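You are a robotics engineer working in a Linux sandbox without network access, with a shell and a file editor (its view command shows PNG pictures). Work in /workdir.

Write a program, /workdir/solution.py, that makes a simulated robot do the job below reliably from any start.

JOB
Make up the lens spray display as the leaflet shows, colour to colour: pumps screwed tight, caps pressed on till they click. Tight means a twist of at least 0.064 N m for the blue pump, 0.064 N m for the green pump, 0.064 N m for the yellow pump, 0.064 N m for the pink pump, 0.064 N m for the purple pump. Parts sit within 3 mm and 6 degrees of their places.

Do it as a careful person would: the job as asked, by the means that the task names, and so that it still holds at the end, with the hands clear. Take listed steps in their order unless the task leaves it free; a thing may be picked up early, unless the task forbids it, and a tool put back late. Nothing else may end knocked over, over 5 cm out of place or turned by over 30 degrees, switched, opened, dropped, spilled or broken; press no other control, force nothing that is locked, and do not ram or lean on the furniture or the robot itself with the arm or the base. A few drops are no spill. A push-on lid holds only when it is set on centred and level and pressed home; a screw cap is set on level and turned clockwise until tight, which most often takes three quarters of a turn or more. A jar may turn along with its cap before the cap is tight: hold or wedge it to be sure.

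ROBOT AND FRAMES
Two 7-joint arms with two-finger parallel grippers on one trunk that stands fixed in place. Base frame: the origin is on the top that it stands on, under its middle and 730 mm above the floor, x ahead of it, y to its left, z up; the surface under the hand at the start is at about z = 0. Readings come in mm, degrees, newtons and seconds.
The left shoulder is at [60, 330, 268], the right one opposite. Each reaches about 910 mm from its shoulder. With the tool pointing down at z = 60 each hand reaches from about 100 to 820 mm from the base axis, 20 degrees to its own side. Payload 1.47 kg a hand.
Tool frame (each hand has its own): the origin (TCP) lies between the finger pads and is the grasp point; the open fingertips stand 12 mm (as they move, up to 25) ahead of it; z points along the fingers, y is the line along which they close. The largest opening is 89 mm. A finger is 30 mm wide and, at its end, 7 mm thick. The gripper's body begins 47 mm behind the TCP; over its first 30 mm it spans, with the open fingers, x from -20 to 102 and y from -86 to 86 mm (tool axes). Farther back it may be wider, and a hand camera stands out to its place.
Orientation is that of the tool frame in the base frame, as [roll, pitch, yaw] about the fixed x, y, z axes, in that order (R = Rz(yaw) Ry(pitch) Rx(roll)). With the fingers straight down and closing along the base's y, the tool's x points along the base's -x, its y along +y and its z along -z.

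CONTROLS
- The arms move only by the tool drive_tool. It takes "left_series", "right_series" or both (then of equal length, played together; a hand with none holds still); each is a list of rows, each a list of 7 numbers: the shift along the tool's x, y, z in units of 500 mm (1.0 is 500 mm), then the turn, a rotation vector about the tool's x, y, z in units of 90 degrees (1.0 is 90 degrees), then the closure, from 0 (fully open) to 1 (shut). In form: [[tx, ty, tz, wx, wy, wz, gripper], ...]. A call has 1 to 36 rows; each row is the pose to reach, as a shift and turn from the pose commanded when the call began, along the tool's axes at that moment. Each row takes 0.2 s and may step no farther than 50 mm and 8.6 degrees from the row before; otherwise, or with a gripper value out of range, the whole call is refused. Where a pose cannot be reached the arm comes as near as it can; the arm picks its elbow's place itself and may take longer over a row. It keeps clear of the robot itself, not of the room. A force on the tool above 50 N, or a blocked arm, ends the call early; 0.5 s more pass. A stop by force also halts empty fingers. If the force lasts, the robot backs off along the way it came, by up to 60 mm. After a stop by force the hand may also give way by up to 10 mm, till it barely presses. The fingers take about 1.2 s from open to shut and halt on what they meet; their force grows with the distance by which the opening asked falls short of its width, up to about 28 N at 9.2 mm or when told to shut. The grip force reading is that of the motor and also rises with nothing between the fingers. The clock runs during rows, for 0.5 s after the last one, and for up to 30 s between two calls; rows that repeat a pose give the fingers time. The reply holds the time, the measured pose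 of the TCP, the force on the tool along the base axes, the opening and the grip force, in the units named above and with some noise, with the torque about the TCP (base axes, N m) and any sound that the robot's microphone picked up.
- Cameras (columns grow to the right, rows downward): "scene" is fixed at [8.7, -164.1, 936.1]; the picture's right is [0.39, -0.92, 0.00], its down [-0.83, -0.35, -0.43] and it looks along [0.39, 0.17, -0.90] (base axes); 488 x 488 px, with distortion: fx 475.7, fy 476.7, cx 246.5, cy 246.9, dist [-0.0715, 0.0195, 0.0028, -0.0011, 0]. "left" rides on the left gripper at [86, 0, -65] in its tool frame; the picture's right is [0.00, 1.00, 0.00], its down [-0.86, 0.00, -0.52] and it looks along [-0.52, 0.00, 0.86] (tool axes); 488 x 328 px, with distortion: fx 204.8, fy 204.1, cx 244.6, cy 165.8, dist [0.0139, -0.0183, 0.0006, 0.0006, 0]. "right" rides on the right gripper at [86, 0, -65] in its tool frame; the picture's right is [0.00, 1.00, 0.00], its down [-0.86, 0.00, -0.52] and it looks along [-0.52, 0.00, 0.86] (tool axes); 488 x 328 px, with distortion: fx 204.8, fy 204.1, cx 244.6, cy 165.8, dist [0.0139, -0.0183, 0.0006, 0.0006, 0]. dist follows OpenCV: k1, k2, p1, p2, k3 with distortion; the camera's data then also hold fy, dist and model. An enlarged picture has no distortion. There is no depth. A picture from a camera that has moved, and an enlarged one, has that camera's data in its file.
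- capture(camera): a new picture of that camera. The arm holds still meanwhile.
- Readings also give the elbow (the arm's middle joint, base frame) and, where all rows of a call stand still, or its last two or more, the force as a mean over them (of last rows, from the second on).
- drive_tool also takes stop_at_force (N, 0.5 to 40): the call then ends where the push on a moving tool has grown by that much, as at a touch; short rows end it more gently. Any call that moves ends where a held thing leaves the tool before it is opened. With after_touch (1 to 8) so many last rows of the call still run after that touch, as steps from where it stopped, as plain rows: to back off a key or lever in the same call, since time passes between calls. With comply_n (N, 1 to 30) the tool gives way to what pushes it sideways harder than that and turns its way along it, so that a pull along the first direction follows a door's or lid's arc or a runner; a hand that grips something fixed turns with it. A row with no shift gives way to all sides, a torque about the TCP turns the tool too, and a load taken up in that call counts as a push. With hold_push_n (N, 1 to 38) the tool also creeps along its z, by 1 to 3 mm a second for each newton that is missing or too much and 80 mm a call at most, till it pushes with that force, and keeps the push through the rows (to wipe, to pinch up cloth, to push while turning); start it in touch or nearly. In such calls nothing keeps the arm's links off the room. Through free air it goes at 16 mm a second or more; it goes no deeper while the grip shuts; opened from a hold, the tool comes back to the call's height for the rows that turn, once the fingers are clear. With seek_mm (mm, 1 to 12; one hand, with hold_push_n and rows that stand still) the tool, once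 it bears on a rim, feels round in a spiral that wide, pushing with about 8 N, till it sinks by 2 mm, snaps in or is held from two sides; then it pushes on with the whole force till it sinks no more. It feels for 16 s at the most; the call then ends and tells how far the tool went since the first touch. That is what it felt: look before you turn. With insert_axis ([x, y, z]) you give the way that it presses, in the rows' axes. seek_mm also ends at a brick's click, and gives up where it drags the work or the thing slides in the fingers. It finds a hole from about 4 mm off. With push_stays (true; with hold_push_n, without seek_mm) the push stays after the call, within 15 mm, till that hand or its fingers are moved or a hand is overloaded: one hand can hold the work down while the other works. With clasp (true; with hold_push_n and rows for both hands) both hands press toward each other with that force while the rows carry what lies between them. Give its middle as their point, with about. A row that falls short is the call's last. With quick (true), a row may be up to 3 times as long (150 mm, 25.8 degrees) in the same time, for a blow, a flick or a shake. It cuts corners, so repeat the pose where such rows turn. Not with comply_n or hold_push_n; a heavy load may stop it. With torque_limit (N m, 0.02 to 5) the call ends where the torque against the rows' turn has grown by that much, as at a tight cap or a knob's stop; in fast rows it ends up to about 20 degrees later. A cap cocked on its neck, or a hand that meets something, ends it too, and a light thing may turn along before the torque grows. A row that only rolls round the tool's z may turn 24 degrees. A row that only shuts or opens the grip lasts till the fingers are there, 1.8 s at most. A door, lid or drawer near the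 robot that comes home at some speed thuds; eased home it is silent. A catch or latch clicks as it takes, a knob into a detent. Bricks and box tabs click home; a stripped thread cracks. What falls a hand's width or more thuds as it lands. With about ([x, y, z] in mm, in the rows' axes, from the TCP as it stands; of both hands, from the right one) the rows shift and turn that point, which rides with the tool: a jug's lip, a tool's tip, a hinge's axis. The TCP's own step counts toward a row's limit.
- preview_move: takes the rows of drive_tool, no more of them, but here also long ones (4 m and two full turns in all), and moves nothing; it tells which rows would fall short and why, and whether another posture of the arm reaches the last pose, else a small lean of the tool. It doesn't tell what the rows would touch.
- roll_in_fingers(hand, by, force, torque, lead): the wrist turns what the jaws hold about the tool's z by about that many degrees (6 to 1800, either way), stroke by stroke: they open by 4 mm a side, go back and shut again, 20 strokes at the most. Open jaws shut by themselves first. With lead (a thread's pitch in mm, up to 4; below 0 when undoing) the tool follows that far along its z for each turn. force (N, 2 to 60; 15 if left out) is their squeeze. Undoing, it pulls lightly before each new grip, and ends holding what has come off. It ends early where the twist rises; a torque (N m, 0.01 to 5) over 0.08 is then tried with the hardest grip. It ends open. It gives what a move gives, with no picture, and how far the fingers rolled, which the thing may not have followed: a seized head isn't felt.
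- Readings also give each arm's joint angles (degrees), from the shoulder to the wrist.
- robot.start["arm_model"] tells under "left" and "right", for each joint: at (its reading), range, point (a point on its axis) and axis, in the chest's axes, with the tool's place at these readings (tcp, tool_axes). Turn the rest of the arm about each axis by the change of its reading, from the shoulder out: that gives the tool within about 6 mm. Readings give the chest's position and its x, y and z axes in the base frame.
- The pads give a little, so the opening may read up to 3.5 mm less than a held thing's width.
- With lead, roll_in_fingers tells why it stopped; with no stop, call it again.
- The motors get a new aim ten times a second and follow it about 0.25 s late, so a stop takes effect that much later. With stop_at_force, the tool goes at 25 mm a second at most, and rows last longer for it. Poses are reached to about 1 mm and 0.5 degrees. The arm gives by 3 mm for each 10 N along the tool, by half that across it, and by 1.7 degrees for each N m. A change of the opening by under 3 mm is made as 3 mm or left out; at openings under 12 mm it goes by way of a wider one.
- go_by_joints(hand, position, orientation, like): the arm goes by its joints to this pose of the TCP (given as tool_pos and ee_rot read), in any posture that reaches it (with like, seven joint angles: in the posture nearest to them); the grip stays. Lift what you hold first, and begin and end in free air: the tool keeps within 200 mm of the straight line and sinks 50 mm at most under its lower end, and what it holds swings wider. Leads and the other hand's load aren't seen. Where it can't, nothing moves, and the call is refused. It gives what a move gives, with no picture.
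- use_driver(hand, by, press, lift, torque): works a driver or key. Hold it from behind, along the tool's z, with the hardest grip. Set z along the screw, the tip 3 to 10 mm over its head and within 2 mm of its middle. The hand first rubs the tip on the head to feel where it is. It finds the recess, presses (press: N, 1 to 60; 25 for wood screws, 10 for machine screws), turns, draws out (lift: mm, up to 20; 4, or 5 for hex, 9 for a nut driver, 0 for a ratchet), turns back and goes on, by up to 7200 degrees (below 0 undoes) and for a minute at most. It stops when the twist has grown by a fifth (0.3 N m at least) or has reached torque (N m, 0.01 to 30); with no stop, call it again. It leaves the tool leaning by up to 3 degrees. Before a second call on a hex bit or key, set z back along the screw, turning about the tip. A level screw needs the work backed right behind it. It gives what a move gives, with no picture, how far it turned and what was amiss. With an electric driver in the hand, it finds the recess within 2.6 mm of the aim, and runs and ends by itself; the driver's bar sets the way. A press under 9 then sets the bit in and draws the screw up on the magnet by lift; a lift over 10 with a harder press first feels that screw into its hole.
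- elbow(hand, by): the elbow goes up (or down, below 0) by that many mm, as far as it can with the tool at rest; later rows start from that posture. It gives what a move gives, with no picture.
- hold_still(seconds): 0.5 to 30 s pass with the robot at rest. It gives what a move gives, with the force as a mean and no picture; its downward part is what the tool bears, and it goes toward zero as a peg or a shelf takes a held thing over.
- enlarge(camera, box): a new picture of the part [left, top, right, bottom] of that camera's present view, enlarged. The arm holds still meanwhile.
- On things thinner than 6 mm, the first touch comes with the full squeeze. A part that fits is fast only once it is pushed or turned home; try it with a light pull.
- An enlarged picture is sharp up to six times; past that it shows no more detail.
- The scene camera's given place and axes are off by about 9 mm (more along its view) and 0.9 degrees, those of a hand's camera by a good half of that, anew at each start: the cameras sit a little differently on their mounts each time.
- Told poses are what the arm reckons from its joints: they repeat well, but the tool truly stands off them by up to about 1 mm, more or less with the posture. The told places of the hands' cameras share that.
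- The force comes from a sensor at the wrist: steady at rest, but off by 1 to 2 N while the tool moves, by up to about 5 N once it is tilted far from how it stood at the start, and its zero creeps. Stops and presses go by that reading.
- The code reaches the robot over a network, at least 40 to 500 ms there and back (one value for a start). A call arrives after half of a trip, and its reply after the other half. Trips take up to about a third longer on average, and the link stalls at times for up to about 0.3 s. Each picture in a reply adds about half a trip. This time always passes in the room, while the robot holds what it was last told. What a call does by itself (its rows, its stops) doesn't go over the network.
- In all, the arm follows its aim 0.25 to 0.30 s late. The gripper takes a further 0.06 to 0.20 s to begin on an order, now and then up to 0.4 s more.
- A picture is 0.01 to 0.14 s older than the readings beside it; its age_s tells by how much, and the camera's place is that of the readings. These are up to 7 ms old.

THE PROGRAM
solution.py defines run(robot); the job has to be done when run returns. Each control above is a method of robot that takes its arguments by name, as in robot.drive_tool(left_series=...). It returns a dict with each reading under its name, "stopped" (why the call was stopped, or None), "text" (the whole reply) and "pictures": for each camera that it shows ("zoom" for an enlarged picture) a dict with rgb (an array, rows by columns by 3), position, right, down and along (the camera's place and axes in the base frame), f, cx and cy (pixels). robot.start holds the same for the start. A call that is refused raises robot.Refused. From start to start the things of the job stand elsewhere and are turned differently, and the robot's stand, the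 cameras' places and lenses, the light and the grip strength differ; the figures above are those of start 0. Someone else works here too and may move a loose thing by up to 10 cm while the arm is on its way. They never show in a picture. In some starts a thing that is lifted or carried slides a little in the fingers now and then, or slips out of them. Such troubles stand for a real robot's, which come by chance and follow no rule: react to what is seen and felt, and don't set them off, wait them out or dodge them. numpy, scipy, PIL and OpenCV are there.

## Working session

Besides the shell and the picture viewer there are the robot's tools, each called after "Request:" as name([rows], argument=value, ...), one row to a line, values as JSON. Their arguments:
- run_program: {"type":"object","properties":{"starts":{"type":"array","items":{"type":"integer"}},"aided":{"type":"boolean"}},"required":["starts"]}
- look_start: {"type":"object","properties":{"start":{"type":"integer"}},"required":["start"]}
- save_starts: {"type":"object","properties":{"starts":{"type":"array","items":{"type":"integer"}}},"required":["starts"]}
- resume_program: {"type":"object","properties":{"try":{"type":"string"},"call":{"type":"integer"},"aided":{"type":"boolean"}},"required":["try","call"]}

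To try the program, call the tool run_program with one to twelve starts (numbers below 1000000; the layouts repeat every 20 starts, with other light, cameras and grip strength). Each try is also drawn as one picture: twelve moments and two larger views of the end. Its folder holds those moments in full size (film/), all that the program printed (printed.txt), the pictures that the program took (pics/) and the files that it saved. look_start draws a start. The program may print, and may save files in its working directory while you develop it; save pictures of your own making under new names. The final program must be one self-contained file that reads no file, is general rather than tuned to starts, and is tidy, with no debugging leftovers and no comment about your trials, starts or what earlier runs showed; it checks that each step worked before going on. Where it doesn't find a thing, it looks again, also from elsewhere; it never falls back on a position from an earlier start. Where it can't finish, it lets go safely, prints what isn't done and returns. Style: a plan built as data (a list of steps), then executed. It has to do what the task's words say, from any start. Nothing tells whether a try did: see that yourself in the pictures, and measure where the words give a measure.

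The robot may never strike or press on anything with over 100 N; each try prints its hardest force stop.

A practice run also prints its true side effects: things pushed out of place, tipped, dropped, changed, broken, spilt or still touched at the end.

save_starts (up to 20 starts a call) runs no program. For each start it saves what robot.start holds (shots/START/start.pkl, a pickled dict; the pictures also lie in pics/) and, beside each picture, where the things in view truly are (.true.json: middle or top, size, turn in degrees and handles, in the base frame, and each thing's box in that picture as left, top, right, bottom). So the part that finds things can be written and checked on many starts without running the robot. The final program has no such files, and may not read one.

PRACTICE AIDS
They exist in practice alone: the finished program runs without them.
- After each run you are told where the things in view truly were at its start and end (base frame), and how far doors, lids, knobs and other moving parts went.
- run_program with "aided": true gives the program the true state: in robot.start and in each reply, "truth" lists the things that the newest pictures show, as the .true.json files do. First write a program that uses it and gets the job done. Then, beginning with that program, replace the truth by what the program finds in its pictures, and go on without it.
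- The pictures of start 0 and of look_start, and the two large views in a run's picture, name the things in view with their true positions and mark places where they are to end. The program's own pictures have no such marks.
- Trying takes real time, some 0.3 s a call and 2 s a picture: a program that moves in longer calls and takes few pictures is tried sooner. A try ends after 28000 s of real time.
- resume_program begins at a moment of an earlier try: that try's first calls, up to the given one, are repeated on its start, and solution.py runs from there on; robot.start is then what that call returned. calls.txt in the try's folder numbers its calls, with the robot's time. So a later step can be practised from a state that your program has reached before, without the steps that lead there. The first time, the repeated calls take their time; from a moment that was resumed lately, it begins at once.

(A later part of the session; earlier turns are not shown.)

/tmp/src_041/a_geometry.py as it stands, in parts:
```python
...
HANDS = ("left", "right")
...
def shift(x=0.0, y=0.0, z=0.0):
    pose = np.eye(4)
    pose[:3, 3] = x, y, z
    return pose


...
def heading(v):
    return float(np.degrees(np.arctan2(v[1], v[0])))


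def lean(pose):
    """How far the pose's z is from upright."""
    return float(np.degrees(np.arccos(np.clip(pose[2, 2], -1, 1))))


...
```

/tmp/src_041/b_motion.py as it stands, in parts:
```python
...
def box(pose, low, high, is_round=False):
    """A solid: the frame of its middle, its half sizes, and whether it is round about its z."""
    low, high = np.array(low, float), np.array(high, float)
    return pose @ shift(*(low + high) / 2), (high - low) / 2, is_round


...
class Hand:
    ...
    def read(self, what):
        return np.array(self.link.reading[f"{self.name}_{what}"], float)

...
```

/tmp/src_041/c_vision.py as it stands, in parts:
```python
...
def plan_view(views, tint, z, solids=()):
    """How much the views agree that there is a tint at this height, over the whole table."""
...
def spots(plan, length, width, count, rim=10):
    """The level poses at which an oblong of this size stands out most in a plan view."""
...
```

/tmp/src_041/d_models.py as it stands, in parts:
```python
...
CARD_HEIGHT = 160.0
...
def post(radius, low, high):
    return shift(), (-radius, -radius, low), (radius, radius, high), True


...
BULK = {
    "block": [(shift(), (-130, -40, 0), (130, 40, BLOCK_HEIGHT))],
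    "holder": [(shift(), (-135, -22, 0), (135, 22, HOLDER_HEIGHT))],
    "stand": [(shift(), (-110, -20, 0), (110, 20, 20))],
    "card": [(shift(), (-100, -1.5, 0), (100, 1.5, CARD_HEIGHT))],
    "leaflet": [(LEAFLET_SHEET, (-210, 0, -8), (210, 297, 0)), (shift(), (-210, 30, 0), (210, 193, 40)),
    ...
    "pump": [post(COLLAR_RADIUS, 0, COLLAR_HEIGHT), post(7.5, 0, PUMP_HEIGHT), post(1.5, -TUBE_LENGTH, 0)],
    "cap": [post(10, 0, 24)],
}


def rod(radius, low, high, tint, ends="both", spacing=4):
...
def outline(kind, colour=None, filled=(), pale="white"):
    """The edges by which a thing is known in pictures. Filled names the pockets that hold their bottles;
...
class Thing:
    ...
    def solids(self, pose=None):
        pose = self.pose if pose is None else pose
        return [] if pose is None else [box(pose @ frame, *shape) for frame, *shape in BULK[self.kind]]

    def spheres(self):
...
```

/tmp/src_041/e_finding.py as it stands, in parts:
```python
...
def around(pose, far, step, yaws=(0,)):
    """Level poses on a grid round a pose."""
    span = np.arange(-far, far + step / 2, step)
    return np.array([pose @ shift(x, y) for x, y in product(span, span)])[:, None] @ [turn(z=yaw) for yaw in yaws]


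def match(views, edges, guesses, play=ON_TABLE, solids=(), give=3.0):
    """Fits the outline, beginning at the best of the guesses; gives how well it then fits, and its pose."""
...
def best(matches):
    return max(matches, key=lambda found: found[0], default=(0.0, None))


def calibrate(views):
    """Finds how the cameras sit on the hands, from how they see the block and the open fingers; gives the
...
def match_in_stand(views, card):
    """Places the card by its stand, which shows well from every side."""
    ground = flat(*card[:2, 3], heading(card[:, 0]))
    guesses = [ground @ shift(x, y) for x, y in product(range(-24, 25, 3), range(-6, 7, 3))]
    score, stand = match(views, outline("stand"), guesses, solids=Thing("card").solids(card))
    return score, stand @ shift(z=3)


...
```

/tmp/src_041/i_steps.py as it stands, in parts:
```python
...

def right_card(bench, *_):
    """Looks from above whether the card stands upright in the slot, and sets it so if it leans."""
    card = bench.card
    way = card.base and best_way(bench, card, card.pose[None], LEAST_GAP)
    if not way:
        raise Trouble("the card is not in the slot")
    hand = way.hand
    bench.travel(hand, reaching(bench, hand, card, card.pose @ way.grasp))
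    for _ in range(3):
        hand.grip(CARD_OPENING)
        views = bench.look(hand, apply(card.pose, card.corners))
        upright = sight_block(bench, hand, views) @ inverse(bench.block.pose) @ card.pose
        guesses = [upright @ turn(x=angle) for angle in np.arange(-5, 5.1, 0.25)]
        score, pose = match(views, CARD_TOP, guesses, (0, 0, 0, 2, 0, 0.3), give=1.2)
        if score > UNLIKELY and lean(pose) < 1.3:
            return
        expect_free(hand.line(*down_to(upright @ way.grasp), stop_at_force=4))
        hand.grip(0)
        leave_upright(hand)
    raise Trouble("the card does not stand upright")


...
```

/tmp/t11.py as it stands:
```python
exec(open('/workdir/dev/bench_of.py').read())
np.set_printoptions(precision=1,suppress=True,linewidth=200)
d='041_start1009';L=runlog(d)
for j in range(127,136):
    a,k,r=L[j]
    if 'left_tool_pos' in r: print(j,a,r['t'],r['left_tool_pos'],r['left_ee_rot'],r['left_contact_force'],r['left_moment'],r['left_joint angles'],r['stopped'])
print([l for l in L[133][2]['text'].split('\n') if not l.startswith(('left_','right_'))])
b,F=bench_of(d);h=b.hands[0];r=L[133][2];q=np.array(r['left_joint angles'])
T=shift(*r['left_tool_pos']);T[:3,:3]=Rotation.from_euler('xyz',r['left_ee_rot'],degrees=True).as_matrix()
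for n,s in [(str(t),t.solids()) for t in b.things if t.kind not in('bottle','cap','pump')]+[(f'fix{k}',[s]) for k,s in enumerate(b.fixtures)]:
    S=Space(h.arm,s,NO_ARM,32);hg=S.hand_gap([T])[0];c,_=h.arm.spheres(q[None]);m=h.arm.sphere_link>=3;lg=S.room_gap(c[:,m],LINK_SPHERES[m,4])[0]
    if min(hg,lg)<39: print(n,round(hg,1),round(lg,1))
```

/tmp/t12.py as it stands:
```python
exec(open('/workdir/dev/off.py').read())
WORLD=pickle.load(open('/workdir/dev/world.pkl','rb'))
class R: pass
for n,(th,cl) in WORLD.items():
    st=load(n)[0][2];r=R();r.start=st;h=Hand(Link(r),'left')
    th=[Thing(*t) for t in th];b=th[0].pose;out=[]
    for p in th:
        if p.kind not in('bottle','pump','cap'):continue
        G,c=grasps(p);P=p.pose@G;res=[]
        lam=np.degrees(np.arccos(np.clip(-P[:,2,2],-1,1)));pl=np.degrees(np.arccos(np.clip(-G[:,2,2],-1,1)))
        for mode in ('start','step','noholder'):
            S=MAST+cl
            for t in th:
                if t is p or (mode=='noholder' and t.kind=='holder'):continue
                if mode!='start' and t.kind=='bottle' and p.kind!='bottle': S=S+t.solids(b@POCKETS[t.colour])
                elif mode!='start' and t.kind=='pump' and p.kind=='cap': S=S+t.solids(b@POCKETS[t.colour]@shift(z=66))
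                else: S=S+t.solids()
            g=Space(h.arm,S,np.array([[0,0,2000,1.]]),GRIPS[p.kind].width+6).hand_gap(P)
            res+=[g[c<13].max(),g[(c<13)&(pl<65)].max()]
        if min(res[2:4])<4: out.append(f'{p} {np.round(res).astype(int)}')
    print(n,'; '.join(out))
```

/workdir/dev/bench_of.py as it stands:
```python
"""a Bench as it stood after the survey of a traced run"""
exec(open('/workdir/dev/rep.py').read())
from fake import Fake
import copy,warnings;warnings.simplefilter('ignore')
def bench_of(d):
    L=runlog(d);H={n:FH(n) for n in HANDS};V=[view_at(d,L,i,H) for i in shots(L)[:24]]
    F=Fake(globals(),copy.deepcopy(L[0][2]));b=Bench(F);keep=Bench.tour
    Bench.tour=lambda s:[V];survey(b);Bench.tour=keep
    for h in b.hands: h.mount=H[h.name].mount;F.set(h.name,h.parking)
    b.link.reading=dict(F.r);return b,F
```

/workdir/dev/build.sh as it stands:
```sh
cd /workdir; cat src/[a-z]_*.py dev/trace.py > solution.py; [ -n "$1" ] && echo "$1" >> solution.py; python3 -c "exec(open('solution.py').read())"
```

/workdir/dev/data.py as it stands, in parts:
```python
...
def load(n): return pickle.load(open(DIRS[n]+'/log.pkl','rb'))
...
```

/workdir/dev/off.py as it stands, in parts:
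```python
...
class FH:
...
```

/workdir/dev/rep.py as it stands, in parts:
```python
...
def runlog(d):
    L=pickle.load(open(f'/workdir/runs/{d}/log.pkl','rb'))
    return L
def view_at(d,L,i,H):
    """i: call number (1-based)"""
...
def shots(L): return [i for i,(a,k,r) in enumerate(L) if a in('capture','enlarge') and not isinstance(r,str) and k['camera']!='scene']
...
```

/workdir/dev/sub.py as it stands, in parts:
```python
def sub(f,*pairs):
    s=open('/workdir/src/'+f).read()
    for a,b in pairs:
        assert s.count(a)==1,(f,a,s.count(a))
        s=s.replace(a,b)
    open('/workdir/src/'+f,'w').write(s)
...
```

View /tmp/m.png

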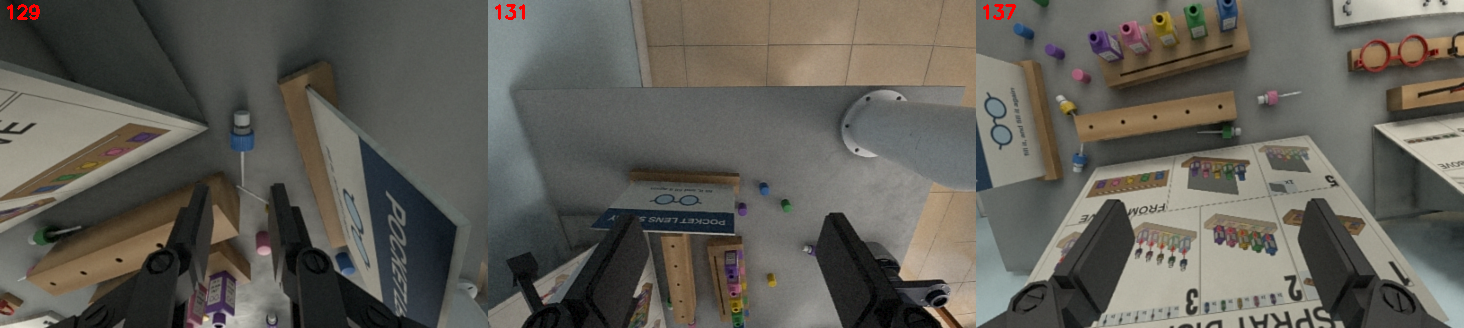

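```bash
cd /workdir; cat > /tmp/e4.py <<'E'
exec(open('/workdir/dev/sub.py').read())
sub('d_models.py',('''    "cap": [post(10, 0, 24)],
}
''','''    "cap": [post(10, 0, 24)],
}
CARD_SWAY = shift(), (-100, -6.5, 100), (100, 6.5, CARD_HEIGHT)     # it can lean either way in its stand
'''),('''        pose = self.pose if pose is None else pose
        return [] if pose is None else [box(pose @ frame, *shape) for frame, *shape in BULK[self.kind]]
''','''        """Its bulk at a pose, or else where it rests."""
        pieces = BULK[self.kind] + [CARD_SWAY] * (self.kind == "card" and pose is None and not self.base)
        pose = self.pose if pose is None else pose
        return [] if pose is None else [box(pose @ frame, *shape) for frame, *shape in pieces]
'''))
sub('i_steps.py',('def right_card(bench, *_):','def right_card(bench, _, again):'),('lean(pose) < 1.3:','lean(pose) < (1.3 if again else 0.7):'))
E
python3 /tmp/e4.py; cat src/[a-z]_*.py | awk 'length>120'; (timeout 560 python3 dev/dry.py $(python3 -c "
import pickle;W=list(pickle.load(open('dev/world.pkl','rb')));print(*W[::2])") > /tmp/d1.txt 2>&1 &  timeout 560 python3 dev/dry.py $(python3 -c "
import pickle;W=list(pickle.load(open('dev/world.pkl','rb')));print(*W[1::2])") > /tmp/d2.txt 2>&1; wait); cat /tmp/d1.txt /tmp/d2.txt | python3 -c "
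import sys,re
for l in sys.stdin:
    a,_,b=l.partition('|');print(a[:100],[x.strip() for x in b.split(';') if x.strip().startswith(('ASIDE','SLIDE')) or (x.strip().startswith('!') and 'hard to get' not in x)])"
```

```text
20 cpu 17 sim 593 ok  []
22 cpu 16 sim 625 ok  ['SLIDE [  8. -60.]', 'SLIDE [-8. 60.]']
24 cpu 18 sim 643 ok  ['SLIDE [-0. 80.]', 'SLIDE [-54.  55.]', 'SLIDE [  54. -135.]']
26 cpu 16 sim 653 ok  ['SLIDE [-32.  -0.]', 'ASIDE purple pump', 'SLIDE [32.  0.]']
28 cpu 18 sim 622 ok  ['ASIDE yellow pump']
30 cpu 16 sim 587 ok  []
33 cpu 16 sim 590 ok  []
35 cpu 17 sim 587 ok  []
37 cpu 16 sim 606 ok  []
39 cpu 15 sim 629 ok  ['ASIDE yellow pump']
21 cpu 19 sim 635 ok  ['SLIDE [48.  0.]', 'SLIDE [-48.  -0.]']
23 cpu 21 sim 640 ok  ['ASIDE pink pump', 'ASIDE purple pump']
25 cpu 17 sim 609 ok  ['SLIDE [48.  0.]', 'SLIDE [-48.  -0.]']
27 cpu 16 sim 607 ok  []
29 cpu 17 sim 611 ok  ['SLIDE [-24. -20.]', 'SLIDE [24. 20.]']
32 cpu 17 sim 655 ok  ['ASIDE green pump', 'SLIDE [ -24. -140.]', 'SLIDE [ 24. 140.]']
34 cpu 15 sim 634 ok  ['SLIDE [-40.   0.]', 'SLIDE [40. -0.]']
36 cpu 21 sim 654 ok  ['ASIDE green pump', 'SLIDE [48. -0.]', 'SLIDE [-48.   0.]']
38 cpu 18 sim 665 ok  ['ASIDE blue pump', 'SLIDE [-16.  40.]', 'SLIDE [ 16. -40.]']
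```

```bash
cd /workdir; sh dev/build.sh; nohup nice python3 dev/dry.py -s -r 300 400 > /tmp/dry300.txt 2>&1 &
```

```text
(no output)
```

Request:
run_program(starts=[50009,50011,50012,50006,50001,50004,50018,50016,50003,50014,50019,50000])

```text
start 50009: the program ran to its end; ended at 1135 s after 569 calls; force stops 0; side effects: none; picture: runs/042_start50009/film.png
truly, at the start (base frame, mm): counter block middle [337.0, 64.0, 14.0], turned -85.0 degrees; blue bottle middle [249.0, 211.0, 39.0], turned 134.0 degrees; green bottle middle [89.0, 241.0, 39.0], turned 87.0 degrees; yellow bottle middle [237.0, -37.0, 39.0], turned 15.0 degrees; pink bottle middle [174.0, 172.0, 39.0], turned 127.0 degrees; purple bottle middle [368.0, 244.0, 39.0], turned -120.0 degrees; header card middle [426.0, -215.0, 83.0], turned -3.0 degrees; blue pump middle [492.0, -147.0, 12.0], turned -26.0 degrees; blue cap middle [264.0, -199.0, 12.0], turned 173.0 degrees; green pump middle [495.0, 122.0, 12.0], turned 81.0 degrees; green cap middle [214.0, -158.0, 12.0], turned -55.0 degrees; yellow pump middle [423.0, -144.0, 12.0], turned -152.0 degrees; yellow cap middle [233.0, 60.0, 12.0], turned -104.0 degrees; pink pump middle [448.0, 242.0, 12.0], turned -88.0 degrees; pink cap middle [358.0, -111.0, 12.0], turned 15.0 degrees; purple pump middle [127.0, -29.0, 12.0], turned -21.0 degrees
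truly, at the end (base frame, mm): counter block middle [337.0, 64.0, 14.0], turned -85.0 degrees; blue bottle middle [317.0, 163.0, 47.0], turned 5.0 degrees; green bottle middle [321.0, 113.0, 47.0], turned 95.0 degrees; yellow bottle middle [325.0, 63.0, 47.0], turned 6.0 degrees; pink bottle middle [329.0, 13.0, 47.0], turned 95.0 degrees; purple bottle middle [333.0, -37.0, 47.0], turned 96.0 degrees; header card middle [364.0, 67.0, 88.0], turned -85.0 degrees; blue pump middle [317.0, 163.0, 67.0], turned -160.0 degrees; blue cap middle [317.0, 163.0, 102.0], turned -116.0 degrees; green pump middle [321.0, 113.0, 67.0], turned -174.0 degrees; green cap middle [321.0, 113.0, 102.0], turned 38.0 degrees; yellow pump middle [325.0, 63.0, 67.0], turned 155.0 degrees; yellow cap middle [325.0, 63.0, 102.0], turned -86.0 degrees; pink pump middle [329.0, 13.0, 67.0], turned 172.0 degrees; pink cap middle [329.0, 13.0, 102.0], turned 50.0 degrees; purple pump middle [333.0, -37.0, 67.0], turned -113.0 degrees
  36   56.7 !! survey : the card is not found
  70  107.1 !! survey : the card is not found
 198  364.5 !! fit pump (blue pump) : the hand did not get down to the blue pump
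 199  366.3 search ['blue pump']
 382  760.0 slide [-24. -20.]
 525 1042.8 slide [21.7 18.5]
The display is made up.
calls 569 t 1134.6 cpu 93 seeks 1

start 50011: the program ran to its end; ended at 1151 s after 592 calls; force stops 0; side effects: none; picture: runs/042_start50011/film.png
truly, at the start (base frame, mm): counter block middle [300.0, 57.0, 14.0], turned -91.0 degrees; blue bottle middle [256.0, 294.0, 39.0], turned -61.0 degrees; green bottle middle [170.0, -27.0, 39.0], turned 71.0 degrees; yellow bottle middle [394.0, 297.0, 39.0], turned 97.0 degrees; pink bottle middle [46.0, 238.0, 39.0], turned -43.0 degrees; purple bottle middle [88.0, 160.0, 39.0], turned -178.0 degrees; header card middle [336.0, -217.0, 83.0], turned 0.0 degrees; blue pump middle [337.0, -128.0, 12.0], turned -84.0 degrees; blue cap middle [227.0, 241.0, 12.0], turned 121.0 degrees; green pump middle [379.0, -306.0, 12.0], turned -56.0 degrees; green cap middle [211.0, -111.0, 12.0], turned 176.0 degrees; yellow pump middle [152.0, 103.0, 12.0], turned 17.0 degrees; yellow cap middle [307.0, 268.0, 12.0], turned 26.0 degrees; pink pump middle [141.0, 235.0, 12.0], turned -171.0 degrees; pink cap middle [224.0, -4.0, 12.0], turned 1.0 degrees; purple pump middle [411.0, 176.0, 12.0], turned -19.0 degrees
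truly, at the end (base frame, mm): counter block middle [300.0, 57.0, 14.0], turned -92.0 degrees; blue bottle middle [291.0, 157.0, 47.0], turned -92.0 degrees; green bottle middle [290.0, 107.0, 47.0], turned -92.0 degrees; yellow bottle middle [288.0, 57.0, 47.0], turned 0.0 degrees; pink bottle middle [287.0, 7.0, 47.0], turned 88.0 degrees; purple bottle middle [286.0, -43.0, 47.0], turned -180.0 degrees; header card middle [327.0, 56.0, 88.0], turned 88.0 degrees; blue pump middle [291.0, 157.0, 67.0], turned -151.0 degrees; blue cap middle [291.0, 157.0, 102.0], turned -162.0 degrees; green pump middle [290.0, 107.0, 67.0], turned -47.0 degrees; green cap middle [290.0, 107.0, 102.0], turned 112.0 degrees; yellow pump middle [288.0, 57.0, 67.0], turned -179.0 degrees; yellow cap middle [288.0, 57.0, 102.0], turned -44.0 degrees; pink pump middle [287.0, 7.0, 67.0], turned 165.0 degrees; pink cap middle [287.0, 7.0, 102.0], turned -51.0 degrees; purple pump middle [286.0, -43.0, 67.0], turned -164.0 degrees
  99  196.1 !! seat bottle (pink bottle) : stopped (left hand): the held thing left the tool; the commanded po
 100  197.8 search ['pink bottle']
 256  487.7 laid aside blue pump
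 317  604.1 laid aside pink pump
 324  616.4 !! fit pump (pink pump) : the pink pump is not where it was
 325  619.6 slide [-24.1 -19.9]
The display is made up.
calls 592 t 1150.8 cpu 96 seeks 1

start 50012: the program ran to its end; ended at 1122 s after 520 calls; force stops 0; side effects: none; picture: runs/042_start50012/film.png
truly, at the start (base frame, mm): counter block middle [413.0, -85.0, 14.0], turned -89.0 degrees; blue bottle middle [384.0, 135.0, 39.0], turned 97.0 degrees; green bottle middle [302.0, 109.0, 39.0], turned 82.0 degrees; yellow bottle middle [476.0, 235.0, 39.0], turned -10.0 degrees; pink bottle middle [323.0, 34.0, 39.0], turned -87.0 degrees; purple bottle middle [193.0, 215.0, 39.0], turned -27.0 degrees; header card middle [272.0, -308.0, 83.0], turned -3.0 degrees; blue pump middle [511.0, -280.0, 12.0], turned 162.0 degrees; blue cap middle [159.0, -140.0, 12.0], turned 162.0 degrees; green pump middle [555.0, 77.0, 12.0], turned -123.0 degrees; green cap middle [478.0, 154.0, 12.0], turned -14.0 degrees; yellow pump middle [294.0, -152.0, 12.0], turned -125.0 degrees; yellow cap middle [223.0, 64.0, 12.0], turned 129.0 degrees; pink pump middle [547.0, -42.0, 12.0], turned -103.0 degrees; pink cap middle [238.0, -56.0, 12.0], turned -131.0 degrees; purple pump middle [176.0, 38.0, 12.0], turned 114.0 degrees
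truly, at the end (base frame, mm): counter block middle [413.0, -82.0, 14.0], turned -91.0 degrees; blue bottle middle [403.0, 18.0, 47.0], turned 0.0 degrees; green bottle middle [402.0, -33.0, 47.0], turned 0.0 degrees; yellow bottle middle [401.0, -83.0, 47.0], turned -1.0 degrees; pink bottle middle [400.0, -132.0, 47.0], turned -91.0 degrees; purple bottle middle [399.0, -182.0, 47.0], turned 180.0 degrees; header card middle [440.0, -82.0, 88.0], turned -91.0 degrees; blue pump middle [403.0, 18.0, 67.0], turned 165.0 degrees; blue cap middle [403.0, 18.0, 102.0], turned -112.0 degrees; green pump middle [402.0, -33.0, 67.0], turned 136.0 degrees; green cap middle [402.0, -33.0, 102.0], turned -146.0 degrees; yellow pump middle [401.0, -83.0, 67.0], turned 149.0 degrees; yellow cap middle [401.0, -83.0, 102.0], turned 59.0 degrees; pink pump middle [400.0, -132.0, 67.0], turned 164.0 degrees; pink cap middle [400.0, -132.0, 102.0], turned 54.0 degrees; purple pump middle [399.0, -182.0, 67.0], turned 165.0 degrees
 278  602.1 laid aside green pump
 329  712.4 slide [  -9.  -159.9]
 348  750.3 !! fit pump (pink pump) : the pink pump is not where it was
 475 1029.4 slide [  6.3 161. ]
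 516 1106.8   top 0.92 0.10 None
The display is made up.
calls 520 t 1121.8 cpu 102 seeks 2

start 50006: the program ran to its end; ended at 996 s after 527 calls; force stops 0; side effects: none; picture: runs/042_start50006/film.png
truly, at the start (base frame, mm): counter block middle [287.0, 33.0, 14.0], turned -82.0 degrees; blue bottle middle [102.0, 81.0, 39.0], turned -53.0 degrees; green bottle middle [165.0, 146.0, 39.0], turned -54.0 degrees; yellow bottle middle [392.0, 145.0, 39.0], turned -7.0 degrees; pink bottle middle [458.0, 324.0, 39.0], turned -140.0 degrees; purple bottle middle [233.0, 244.0, 39.0], turned 4.0 degrees; header card middle [315.0, -243.0, 83.0], turned 2.0 degrees; blue pump middle [494.0, 201.0, 12.0], turned 97.0 degrees; blue cap middle [384.0, 90.0, 12.0], turned 137.0 degrees; green pump middle [497.0, 114.0, 11.0], turned -20.0 degrees; green cap middle [178.0, -63.0, 12.0], turned 90.0 degrees; yellow pump middle [177.0, 67.0, 12.0], turned -130.0 degrees; yellow cap middle [440.0, -176.0, 12.0], turned -112.0 degrees; pink pump middle [417.0, 213.0, 12.0], turned 24.0 degrees; pink cap middle [90.0, -14.0, 12.0], turned 38.0 degrees; purple pump middle [464.0, -138.0, 11.0], turned -82.0 degrees
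truly, at the end (base frame, mm): counter block middle [280.0, 39.0, 14.0], turned -82.0 degrees; blue bottle middle [255.0, 136.0, 47.0], turned -171.0 degrees; green bottle middle [262.0, 86.0, 47.0], turned -84.0 degrees; yellow bottle middle [268.0, 37.0, 47.0], turned -82.0 degrees; pink bottle middle [276.0, -12.0, 47.0], turned -82.0 degrees; purple bottle middle [282.0, -62.0, 47.0], turned -82.0 degrees; header card middle [307.0, 43.0, 88.0], turned 98.0 degrees; blue pump middle [255.0, 136.0, 67.0], turned -171.0 degrees; blue cap middle [255.0, 136.0, 102.0], turned 141.0 degrees; green pump middle [262.0, 86.0, 67.0], turned -158.0 degrees; green cap middle [262.0, 86.0, 102.0], turned -158.0 degrees; yellow pump middle [268.0, 37.0, 67.0], turned -21.0 degrees; yellow cap middle [268.0, 37.0, 102.0], turned -15.0 degrees; pink pump middle [276.0, -12.0, 67.0], turned -128.0 degrees; pink cap middle [276.0, -12.0, 102.0], turned -130.0 degrees; purple pump middle [282.0, -62.0, 67.0], turned -128.0 degrees
 256  499.7 slide [-24. -20.]
 357  648.5 laid aside purple pump
 484  906.4 slide [23.8 19.1]
 523  981.4   top 0.94 0.07 None
The display is made up.
calls 527 t 996.4 cpu 78 seeks 3

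start 50001: the program ran to its end; ended at 936 s after 487 calls; force stops 0; side effects: none; picture: runs/042_start50001/film.png
truly, at the start (base frame, mm): counter block middle [380.0, 20.0, 14.0], turned -90.0 degrees; blue bottle middle [191.0, 122.0, 39.0], turned -5.0 degrees; green bottle middle [530.0, 355.0, 39.0], turned -2.0 degrees; yellow bottle middle [462.0, 190.0, 39.0], turned 77.0 degrees; pink bottle middle [304.0, 272.0, 39.0], turned -84.0 degrees; purple bottle middle [129.0, 251.0, 39.0], turned 7.0 degrees; header card middle [363.0, -199.0, 83.0], turned -1.0 degrees; blue pump middle [421.0, 277.0, 12.0], turned -13.0 degrees; blue cap middle [189.0, 42.0, 12.0], turned -174.0 degrees; green pump middle [474.0, -274.0, 12.0], turned 160.0 degrees; green cap middle [458.0, -37.0, 12.0], turned 167.0 degrees; yellow pump middle [457.0, -93.0, 12.0], turned 63.0 degrees; yellow cap middle [379.0, -136.0, 12.0], turned -88.0 degrees; pink pump middle [283.0, -49.0, 12.0], turned -96.0 degrees; pink cap middle [306.0, 111.0, 12.0], turned -148.0 degrees; purple pump middle [252.0, -131.0, 12.0], turned 161.0 degrees
truly, at the end (base frame, mm): counter block middle [380.0, 20.0, 14.0], turned -91.0 degrees; blue bottle middle [369.0, 120.0, 47.0], turned -90.0 degrees; green bottle middle [368.0, 70.0, 47.0], turned -91.0 degrees; yellow bottle middle [368.0, 20.0, 47.0], turned -90.0 degrees; pink bottle middle [367.0, -30.0, 47.0], turned 179.0 degrees; purple bottle middle [367.0, -80.0, 47.0], turned -90.0 degrees; header card middle [407.0, 21.0, 88.0], turned 89.0 degrees; blue pump middle [369.0, 120.0, 67.0], turned -174.0 degrees; blue cap middle [369.0, 120.0, 102.0], turned -161.0 degrees; green pump middle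 [368.0, 70.0, 67.0], turned -120.0 degrees; green cap middle [368.0, 70.0, 102.0], turned 50.0 degrees; yellow pump middle [368.0, 20.0, 67.0], turned -150.0 degrees; yellow cap middle [368.0, 20.0, 102.0], turned -34.0 degrees; pink pump middle [367.0, -30.0, 67.0], turned -166.0 degrees; pink cap middle [367.0, -30.0, 102.0], turned -135.0 degrees; purple pump middle [367.0, -80.0, 67.0], turned -168.0 degrees
 300  569.4 slide [56.  -0.3]
 440  844.8 slide [-55.5   0.6]
 483  923.0   top 0.93 0.19 None
The display is made up.
calls 487 t 936.2 cpu 85 seeks 0

start 50004: the program ran to its end; ended at 930 s after 490 calls; force stops 0; side effects: none; picture: runs/042_start50004/film.png
truly, at the start (base frame, mm): counter block middle [330.0, 20.0, 14.0], turned -90.0 degrees; blue bottle middle [465.0, 310.0, 39.0], turned -60.0 degrees; green bottle middle [229.0, 186.0, 39.0], turned 128.0 degrees; yellow bottle middle [225.0, 315.0, 39.0], turned -72.0 degrees; pink bottle middle [395.0, 315.0, 39.0], turned 44.0 degrees; header card middle [355.0, -241.0, 83.0], turned 31.0 degrees; blue pump middle [329.0, 219.0, 11.0], turned 113.0 degrees; green pump middle [425.0, -111.0, 12.0], turned 146.0 degrees; green cap middle [400.0, -11.0, 12.0], turned 70.0 degrees; yellow pump middle [467.0, 220.0, 12.0], turned -97.0 degrees; yellow cap middle [179.0, -162.0, 12.0], turned -48.0 degrees; pink pump middle [386.0, 232.0, 11.0], turned -9.0 degrees; pink cap middle [239.0, 54.0, 12.0], turned -45.0 degrees; purple pump middle [499.0, 44.0, 12.0], turned 90.0 degrees; card holder middle [356.0, -242.0, 10.0], turned 31.0 degrees; pump holder middle [455.0, 20.0, 28.0], turned -90.0 degrees
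truly, at the end (base frame, mm): counter block middle [330.0, 20.0, 14.0], turned -90.0 degrees; blue bottle middle [318.0, 120.0, 47.0], turned -179.0 degrees; green bottle middle [318.0, 70.0, 47.0], turned 1.0 degrees; yellow bottle middle [318.0, 20.0, 47.0], turned -178.0 degrees; pink bottle middle [318.0, -30.0, 47.0], turned 1.0 degrees; purple bottle middle [318.0, -80.0, 47.0], turned 91.0 degrees; header card middle [357.0, 21.0, 88.0], turned 90.0 degrees; blue pump middle [318.0, 120.0, 67.0], turned 33.0 degrees; blue cap middle [318.0, 120.0, 102.0], turned -42.0 degrees; green pump middle [318.0, 70.0, 67.0], turned 152.0 degrees; green cap middle [318.0, 70.0, 102.0], turned 41.0 degrees; yellow pump middle [318.0, 20.0, 67.0], turned 166.0 degrees; yellow cap middle [318.0, 20.0, 102.0], turned -29.0 degrees; pink pump middle [318.0, -30.0, 67.0], turned 177.0 degrees; pink cap middle [318.0, -30.0, 102.0], turned 99.0 degrees; purple pump middle [318.0, -80.0, 67.0], turned -118.0 degrees
 251  477.9 slide [ 16. -20.]
 307  583.8 slide [ -8.6 -64. ]
 446  851.5 slide [-8.3 82.6]
 486  918.2   top 0.93 0.12 None
The display is made up.
calls 490 t 930.4 cpu 82 seeks 0

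start 50018: the program ran to its end; ended at 1004 s after 508 calls; force stops 0; side effects: none; picture: runs/042_start50018/film.png
truly, at the start (base frame, mm): counter block middle [389.0, 43.0, 14.0], turned -75.0 degrees; blue bottle middle [537.0, 190.0, 39.0], turned -111.0 degrees; green bottle middle [168.0, 7.0, 39.0], turned 27.0 degrees; yellow bottle middle [284.0, 131.0, 39.0], turned -11.0 degrees; pink bottle middle [266.0, 268.0, 39.0], turned -6.0 degrees; purple bottle middle [457.0, 240.0, 39.0], turned 58.0 degrees; header card middle [285.0, -221.0, 83.0], turned -31.0 degrees; blue pump middle [524.0, 294.0, 12.0], turned -2.0 degrees; blue cap middle [256.0, 217.0, 12.0], turned 51.0 degrees; green pump middle [263.0, -22.0, 12.0], turned -170.0 degrees; green cap middle [488.0, 342.0, 12.0], turned -145.0 degrees; yellow cap middle [382.0, 263.0, 12.0], turned 70.0 degrees; pink pump middle [505.0, 130.0, 49.0], turned -90.0 degrees; pink cap middle [208.0, 234.0, 12.0], turned 74.0 degrees; purple pump middle [461.0, -170.0, 12.0], turned -109.0 degrees; purple cap middle [175.0, -107.0, 12.0], turned 83.0 degrees
truly, at the end (base frame, mm): counter block middle [389.0, 42.0, 14.0], turned -76.0 degrees; blue bottle middle [353.0, 135.0, 47.0], turned -165.0 degrees; green bottle middle [366.0, 87.0, 47.0], turned 15.0 degrees; yellow bottle middle [378.0, 39.0, 47.0], turned -75.0 degrees; pink bottle middle [390.0, -10.0, 47.0], turned -76.0 degrees; purple bottle middle [403.0, -58.0, 47.0], turned 16.0 degrees; header card middle [415.0, 49.0, 88.0], turned -76.0 degrees; blue pump middle [353.0, 135.0, 67.0], turned -151.0 degrees; blue cap middle [353.0, 135.0, 102.0], turned -22.0 degrees; green pump middle [366.0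, 87.0, 67.0], turned -161.0 degrees; green cap middle [366.0, 87.0, 102.0], turned 133.0 degrees; yellow pump middle [378.0, 39.0, 67.0], turned -168.0 degrees; yellow cap middle [378.0, 39.0, 102.0], turned -156.0 degrees; pink pump middle [390.0, -10.0, 67.0], turned -170.0 degrees; pink cap middle [390.0, -10.0, 102.0], turned -46.0 degrees; purple pump middle [403.0, -58.0, 67.0], turned -164.0 degrees
 271  524.3 laid aside blue pump
 314  608.2 slide [-16.1  40. ]
 455  893.0 slide [ 14.9 -39.8]
 495  971.6   top 0.92 1.08 None
 504  987.9   top 0.92 0.08 None
The display is made up.
calls 508 t 1003.7 cpu 91 seeks 1

start 50016: the program ran to its end; ended at 1145 s after 571 calls; force stops 0; side effects: none; picture: runs/042_start50016/film.png
truly, at the start (base frame, mm): counter block middle [331.0, 2.0, 14.0], turned -91.0 degrees; blue bottle middle [382.0, 208.0, 39.0], turned 159.0 degrees; green bottle middle [220.0, -44.0, 39.0], turned -46.0 degrees; yellow bottle middle [317.0, 201.0, 39.0], turned 35.0 degrees; pink bottle middle [140.0, -32.0, 39.0], turned -172.0 degrees; purple bottle middle [202.0, 314.0, 39.0], turned -50.0 degrees; header card middle [399.0, -230.0, 83.0], turned -9.0 degrees; blue pump middle [454.0, 219.0, 12.0], turned 71.0 degrees; blue cap middle [112.0, 39.0, 12.0], turned 106.0 degrees; green cap middle [256.0, 60.0, 12.0], turned -86.0 degrees; yellow pump middle [207.0, 37.0, 12.0], turned 101.0 degrees; yellow cap middle [199.0, -107.0, 12.0], turned -154.0 degrees; pink pump middle [408.0, -36.0, 12.0], turned 83.0 degrees; pink cap middle [209.0, 264.0, 12.0], turned -34.0 degrees; purple pump middle [235.0, 200.0, 12.0], turned -14.0 degrees; purple cap middle [107.0, 128.0, 12.0], turned 10.0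 degrees
truly, at the end (base frame, mm): counter block middle [331.0, 2.0, 14.0], turned -91.0 degrees; blue bottle middle [320.0, 102.0, 47.0], turned -1.0 degrees; green bottle middle [319.0, 52.0, 47.0], turned -91.0 degrees; yellow bottle middle [319.0, 2.0, 47.0], turned -90.0 degrees; pink bottle middle [318.0, -48.0, 47.0], turned 90.0 degrees; purple bottle middle [317.0, -97.0, 47.0], turned -1.0 degrees; header card middle [356.0, 2.0, 88.0], turned -91.0 degrees; blue pump middle [320.0, 102.0, 67.0], turned 90.0 degrees; blue cap middle [320.0, 102.0, 102.0], turned 100.0 degrees; green pump middle [319.0, 52.0, 67.0], turned 70.0 degrees; green cap middle [319.0, 52.0, 102.0], turned 51.0 degrees; yellow pump middle [319.0, 2.0, 67.0], turned 28.0 degrees; yellow cap middle [319.0, 2.0, 102.0], turned -29.0 degrees; pink pump middle [318.0, -48.0, 67.0], turned -174.0 degrees; pink cap middle [318.0, -48.0, 102.0], turned 3.0 degrees; purple pump middle [317.0, -97.0, 67.0], turned 42.0 degrees
 281  572.3 laid aside green pump
 324  661.2 slide [48.  -0.1]
 464  953.2 slide [-49.1   3. ]
 507 1027.3   top 0.93 3.53 None
 518 1044.8   top 0.92 0.96 None
 527 1062.3   top 0.93 1.49 None
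The display is made up.
calls 571 t 1144.8 cpu 89 seeks 2

start 50003: the program ran to its end; ended at 1044 s after 493 calls; force stops 0; side effects: none; picture: runs/042_start50003/film.png
truly, at the start (base frame, mm): counter block middle [330.0, 20.0, 14.0], turned -90.0 degrees; blue bottle middle [387.0, 279.0, 39.0], turned 5.0 degrees; green bottle middle [115.0, 129.0, 39.0], turned 51.0 degrees; yellow bottle middle [364.0, 226.0, 39.0], turned -116.0 degrees; pink bottle middle [147.0, 270.0, 39.0], turned 3.0 degrees; purple bottle middle [218.0, 225.0, 39.0], turned -178.0 degrees; header card middle [336.0, -229.0, 83.0], turned 5.0 degrees; blue pump middle [135.0, 1.0, 12.0], turned 93.0 degrees; blue cap middle [397.0, 86.0, 12.0], turned 85.0 degrees; green pump middle [191.0, -3.0, 12.0], turned 120.0 degrees; green cap middle [190.0, 69.0, 12.0], turned -118.0 degrees; yellow pump middle [468.0, 229.0, 12.0], turned -86.0 degrees; yellow cap middle [259.0, -25.0, 12.0], turned -135.0 degrees; pink pump middle [213.0, 132.0, 12.0], turned -26.0 degrees; pink cap middle [80.0, -135.0, 12.0], turned 27.0 degrees; purple pump middle [411.0, -128.0, 12.0], turned -84.0 degrees
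truly, at the end (base frame, mm): counter block middle [325.0, 24.0, 14.0], turned -92.0 degrees; blue bottle middle [317.0, 124.0, 47.0], turned -91.0 degrees; green bottle middle [315.0, 74.0, 47.0], turned -91.0 degrees; yellow bottle middle [313.0, 24.0, 47.0], turned 88.0 degrees; pink bottle middle [312.0, -26.0, 47.0], turned 179.0 degrees; purple bottle middle [310.0, -76.0, 47.0], turned -1.0 degrees; header card middle [352.0, 24.0, 88.0], turned 88.0 degrees; blue pump middle [317.0, 124.0, 67.0], turned -152.0 degrees; blue cap middle [317.0, 124.0, 102.0], turned 72.0 degrees; green pump middle [315.0, 74.0, 67.0], turned -171.0 degrees; green cap middle [315.0, 74.0, 102.0], turned -10.0 degrees; yellow pump middle [313.0, 24.0, 67.0], turned -152.0 degrees; yellow cap middle [313.0, 24.0, 102.0], turned -146.0 degrees; pink pump middle [312.0, -26.0, 67.0], turned 134.0 degrees; pink cap middle [312.0, -26.0, 102.0], turned 74.0 degrees; purple pump middle [310.0, -76.0, 67.0], turned 150.0 degrees
 273  569.8 laid aside pink pump
 337  695.0 laid aside purple pump
 489 1031.3   top 0.91 0.41 None
The display is made up.
calls 493 t 1044.1 cpu 92 seeks 1

start 50014: the program ran to its end; ended at 1165 s after 540 calls; force stops 0; side effects: none; picture: runs/042_start50014/film.png
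truly, at the start (base frame, mm): counter block middle [395.0, -73.0, 14.0], turned -91.0 degrees; blue bottle middle [264.0, 138.0, 39.0], turned 72.0 degrees; green bottle middle [329.0, 149.0, 39.0], turned 38.0 degrees; yellow bottle middle [201.0, 142.0, 39.0], turned -149.0 degrees; pink bottle middle [214.0, 213.0, 39.0], turned -72.0 degrees; purple bottle middle [270.0, -167.0, 39.0], turned -73.0 degrees; header card middle [334.0, -247.0, 83.0], turned 4.0 degrees; blue pump middle [257.0, -4.0, 12.0], turned 12.0 degrees; blue cap middle [296.0, 199.0, 12.0], turned 48.0 degrees; green pump middle [488.0, 120.0, 12.0], turned 45.0 degrees; green cap middle [424.0, 155.0, 12.0], turned 164.0 degrees; yellow pump middle [491.0, -292.0, 12.0], turned 80.0 degrees; yellow cap middle [363.0, 89.0, 12.0], turned -74.0 degrees; pink pump middle [540.0, 52.0, 12.0], turned -82.0 degrees; pink cap middle [544.0, -269.0, 12.0], turned 67.0 degrees; purple pump middle [388.0, -369.0, 12.0], turned -28.0 degrees
truly, at the end (base frame, mm): counter block middle [395.0, -73.0, 14.0], turned -91.0 degrees; blue bottle middle [385.0, 27.0, 47.0], turned -90.0 degrees; green bottle middle [384.0, -23.0, 47.0], turned 0.0 degrees; yellow bottle middle [383.0, -73.0, 47.0], turned 179.0 degrees; pink bottle middle [382.0, -122.0, 47.0], turned 89.0 degrees; purple bottle middle [382.0, -172.0, 47.0], turned -91.0 degrees; header card middle [423.0, -72.0, 88.0], turned 89.0 degrees; blue pump middle [385.0, 27.0, 67.0], turned 89.0 degrees; blue cap middle [385.0, 27.0, 102.0], turned 66.0 degrees; green pump middle [384.0, -23.0, 67.0], turned -180.0 degrees; green cap middle [384.0, -23.0, 102.0], turned 171.0 degrees; yellow pump middle [383.0, -73.0, 67.0], turned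 179.0 degrees; yellow cap middle [383.0, -73.0, 102.0], turned 31.0 degrees; pink pump middle [382.0, -122.0, 67.0], turned 179.0 degrees; pink cap middle [382.0, -122.0, 102.0], turned -123.0 degrees; purple pump middle [382.0, -172.0, 67.0], turned 134.0 degrees
 221  472.5 !! fit pump (yellow pump) : the yellow pump is not where it was
 322  680.8 slide [-40.  -0.]
 434  931.8 !! press cap (pink cap) : the fingers did not shut on the pink cap as they should
 435  933.5 search ['pink cap']
 446  953.2   watch pink cap 0.32 6 [ 0.  0. -0. -0. -0. -0.] LOST 
 450  961.7   watch pink cap 0.32 9 [ 0.  0. -0. -0. -0. -0.] LOST 
The display is made up.
calls 540 t 1165.0 cpu 96 seeks 2

start 50019: the program ran to its end; ended at 1012 s after 483 calls; force stops 0; side effects: none; picture: runs/042_start50019/film.png
truly, at the start (base frame, mm): counter block middle [346.0, -41.0, 14.0], turned -96.0 degrees; blue bottle middle [123.0, 179.0, 39.0], turned -99.0 degrees; green bottle middle [127.0, 60.0, 39.0], turned -78.0 degrees; yellow bottle middle [476.0, 250.0, 39.0], turned -140.0 degrees; pink bottle middle [219.0, 171.0, 39.0], turned -3.0 degrees; purple bottle middle [218.0, -15.0, 39.0], turned -69.0 degrees; header card middle [460.0, -254.0, 83.0], turned -5.0 degrees; blue pump middle [395.0, 150.0, 12.0], turned 90.0 degrees; blue cap middle [264.0, -42.0, 12.0], turned 7.0 degrees; green pump middle [297.0, -292.0, 12.0], turned -171.0 degrees; green cap middle [519.0, 158.0, 12.0], turned 115.0 degrees; yellow pump middle [449.0, -168.0, 12.0], turned -140.0 degrees; yellow cap middle [453.0, -100.0, 12.0], turned 132.0 degrees; pink pump middle [293.0, 151.0, 12.0], turned -90.0 degrees; pink cap middle [266.0, 58.0, 12.0], turned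 -179.0 degrees; purple pump middle [451.0, 37.0, 12.0], turned 80.0 degrees
truly, at the end (base frame, mm): counter block middle [338.0, -40.0, 14.0], turned -96.0 degrees; blue bottle middle [337.0, 61.0, 47.0], turned 83.0 degrees; green bottle middle [331.0, 11.0, 47.0], turned 173.0 degrees; yellow bottle middle [326.0, -38.0, 47.0], turned 174.0 degrees; pink bottle middle [321.0, -89.0, 47.0], turned -6.0 degrees; purple bottle middle [315.0, -138.0, 47.0], turned 174.0 degrees; header card middle [364.0, -42.0, 88.0], turned -96.0 degrees; blue pump middle [337.0, 61.0, 67.0], turned 130.0 degrees; blue cap middle [337.0, 61.0, 102.0], turned 146.0 degrees; green pump middle [331.0, 11.0, 67.0], turned 158.0 degrees; green cap middle [331.0, 11.0, 102.0], turned -156.0 degrees; yellow pump middle [326.0, -38.0, 67.0], turned 162.0 degrees; yellow cap middle [326.0, -38.0, 102.0], turned -61.0 degrees; pink pump middle [321.0, -89.0, 67.0], turned 150.0 degrees; pink cap middle [321.0, -89.0, 102.0], turned -73.0 degrees; purple pump middle [315.0, -138.0, 67.0], turned -170.0 degrees
 323  675.7 laid aside yellow pump
 479  999.7   top 0.94 0.37 None
The display is made up.
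calls 483 t 1012.3 cpu 86 seeks 2

start 50000: the program ran to its end; ended at 886 s after 461 calls; force stops 0; side effects: none; picture: runs/042_start50000/film.png
truly, at the start (base frame, mm): counter block middle [361.0, -54.0, 14.0], turned -88.0 degrees; blue bottle middle [372.0, 178.0, 39.0], turned -83.0 degrees; green bottle middle [171.0, 120.0, 39.0], turned 62.0 degrees; yellow bottle middle [462.0, 232.0, 39.0], turned -27.0 degrees; pink bottle middle [229.0, 27.0, 39.0], turned -25.0 degrees; purple bottle middle [105.0, 187.0, 39.0], turned -146.0 degrees; header card middle [407.0, -317.0, 83.0], turned -1.0 degrees; blue pump middle [481.0, 130.0, 12.0], turned -123.0 degrees; blue cap middle [254.0, -48.0, 12.0], turned 97.0 degrees; green pump middle [547.0, -130.0, 49.0], turned 108.0 degrees; green cap middle [578.0, 180.0, 12.0], turned 113.0 degrees; yellow pump middle [213.0, -240.0, 12.0], turned -111.0 degrees; yellow cap middle [285.0, 40.0, 12.0], turned -141.0 degrees; pink pump middle [434.0, -121.0, 12.0], turned 89.0 degrees; pink cap middle [379.0, -224.0, 12.0], turned 127.0 degrees; purple pump middle [273.0, -226.0, 12.0], turned -86.0 degrees
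truly, at the end (base frame, mm): counter block middle [361.0, -54.0, 14.0], turned -88.0 degrees; blue bottle middle [345.0, 46.0, 47.0], turned -178.0 degrees; green bottle middle [347.0, -5.0, 47.0], turned 3.0 degrees; yellow bottle middle [349.0, -54.0, 47.0], turned 2.0 degrees; pink bottle middle [350.0, -104.0, 47.0], turned -177.0 degrees; purple bottle middle [352.0, -155.0, 47.0], turned 93.0 degrees; header card middle [387.0, -52.0, 88.0], turned -88.0 degrees; blue pump middle [345.0, 46.0, 67.0], turned 47.0 degrees; blue cap middle [345.0, 46.0, 102.0], turned 64.0 degrees; green pump middle [347.0, -5.0, 67.0], turned -165.0 degrees; green cap middle [347.0, -5.0, 102.0], turned 10.0 degrees; yellow pump middle [349.0, -54.0, 67.0], turned -160.0 degrees; yellow cap middle [349.0, -54.0, 102.0], turned 141.0 degrees; pink pump middle [350.0, -104.0, 67.0], turned 168.0 degrees; pink cap middle [350.0, -104.0, 102.0], turned 51.0 degrees; purple pump middle [352.0, -155.0, 67.0], turned 168.0 degrees
 457  873.5   top 0.93 0.23 None
The display is made up.
calls 461 t 885.9 cpu 80 seeks 2
```

```bash
cd /workdir; cp -r src /tmp/src_042; sed -e 's/041_start1009/042_start50009/; s/range(127,136)/range(191,199)/; s/L\[133\]/L[197]/g' /tmp/t11.py | sed -e "s/b,F=bench_of(d)/b,F=bench_of('041_start1009')/" > /tmp/t12.py; python3 /tmp/t12.py | cut -c1-260; grep -A60 "STEP right card 1" runs/042_start50016/trace.txt | grep -E "top|left|drive|!!" | cut -c1-130; cat > /tmp/t13.py <<'E'
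exec(open('/workdir/dev/rep.py').read())
import warnings;warnings.simplefilter('ignore')
np.set_printoptions(precision=1,suppress=True,linewidth=200)
d='042_start50009';L=runlog(d)
for k in range(3):
    H={n:FH(n) for n in HANDS};V=[view_at(d,L,i,H) for i in shots(L)[24*k:24*k+24]];calibrate(V)
    guesses = spots(plan_view(V, "wood", 4), 220, 40, 10) + spots(plan_view(V, "navy", 136), 200, 24, 2)
    al=[match(V, outline("card"), around(spot @ shift(z=3), 24, 8, (-4, 0, 4)),(20, 20, 0, 2, 0, 20), give=4) for spot in guesses]
    print([(g[:2,3].round().tolist(),round(heading(g[:,0])),round(float(s),2),p[:2,3].round().tolist()) for g,(s,p) in zip(guesses,al) if g[1,3]<-150 or s>.25])
    s,p=best(al);s2,p2=match_in_stand(V,p);print(s,s2,p2[:3,3])
E
python3 /tmp/t13.py
```

```text
191 drive_tool 357.3 [333.1, -36.8, 175.4] [-179.9, -0.3, 95.2] [-0.4, -0.3, -0.2] [0.04, -0.07, 0.0] [60.7, 1.4, -7.4, 124.4, 0.2, 54.6, 148.4] None
192 go_by_joints 360.9 [506.1, -153.1, 127.2] [-180.0, -0.1, -26.2] [-0.4, 0.0, -0.3] [0.0, -0.07, 0.01] [48.9, 42.8, -2.4, 72.0, 1.8, 65.1, 20.2] None
197 drive_tool 364.5 [504.6, -154.1, 120.5] [179.9, -0.1, -25.6] [-0.3, -0.4, 0.3] [0.03, -0.05, 0.01] [49.0, 43.0, -2.3, 72.8, 1.9, 64.0, 20.8] stopped in row 2 (left hand): the force on the tool changed by as much as was asked; the commanded pose now lies on
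198 drive_tool 366.3 [504.5, -154.7, 221.3] [-180.0, 0.0, -25.6] [-0.4, -0.4, 0.2] [0.06, -0.06, 0.01] [48.7, 40.6, -2.1, 60.2, 1.4, 79.1, 21.2] None
['t: 364.5', "left joints allow a turn about the tool's z of: [210.0, -170.0]", 'chest position: [-0.3, 0.1, 267.9]', 'chest axes: [[1.0, 0.0, 0.0], [0.0, 1.0, 0.0], [0.0, 0.0, 1.0]]', "stopped in row 2 (left hand): the force on the tool changed by as much as 
card 1.1 40.0
 507 1027.3   top 0.93 3.53 None
 508 1034.5     r drive {'stop_at_force': 4} [356.3  46.1 152.6] w 36.00 F [ 0.7 -0.2  0. ] M [0.01, 0.11, -0.01] []
 513 1043.2   left 7.20
 518 1044.8   top 0.92 0.96 None
 519 1052.0     r drive {'stop_at_force': 4} [357.   45.1 153.3] w 36.40 F [ 0.9 -0.2 -0.1] M [0.01, 0.15, -0.01] []
 524 1060.8   left 8.00
 527 1062.3   top 0.93 1.49 None
 528 1068.6     r drive {'stop_at_force': 4} [357.2  45.2 152.7] w 36.00 F [ 0.9 -0.3  0.1] M [0.03, 0.15, -0.01] []
 533 1077.4   left 7.20
 533 1077.4 !! right card : the card does not stand upright
 539 1080.1   top 0.93 3.36 None
 540 1087.3     r drive {'stop_at_force': 4} [356.9  45.5 153. ] w 36.40 F [1.  0.  0.2] M [0.0, 0.16, -0.01] []
 545 1096.4   left 8.00
 548 1098.0   top 0.92 1.99 None
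 549 1104.3     r drive {'stop_at_force': 4} [356.1  45.4 152. ] w 36.00 F [ 0.7 -0.2  0.2] M [0.02, 0.11, -0.01] []
 554 1113.2   left 8.00
 557 1114.5   top 0.93 1.62 None
 558 1120.8     r drive {'stop_at_force': 4} [356.8  46.  152.4] w 36.00 F [ 0.6 -0.2  0.1] M [0.01, 0.11, -0.01] []
 563 1129.5   left 6.00
 563 1129.5 !! right card : the card does not stand upright
 567 1132.2   top 0.93 0.98 None
[]
0.08354450194687678 0.0989889109487144 [341.  42.   3.]
[([424.0, -216.0], 176, 0.62, [426.0, -217.0])]
0.6177383728387681 0.8021726023149034 [ 426.2 -217.1    3. ]
[([424.0, -216.0], 176, 0.56, [427.0, -216.0]), ([424.0, -212.0], 176, 0.56, [427.0, -216.0])]
0.5566857649130138 0.7095822479944615 [ 426.6 -216.8    3. ]
```

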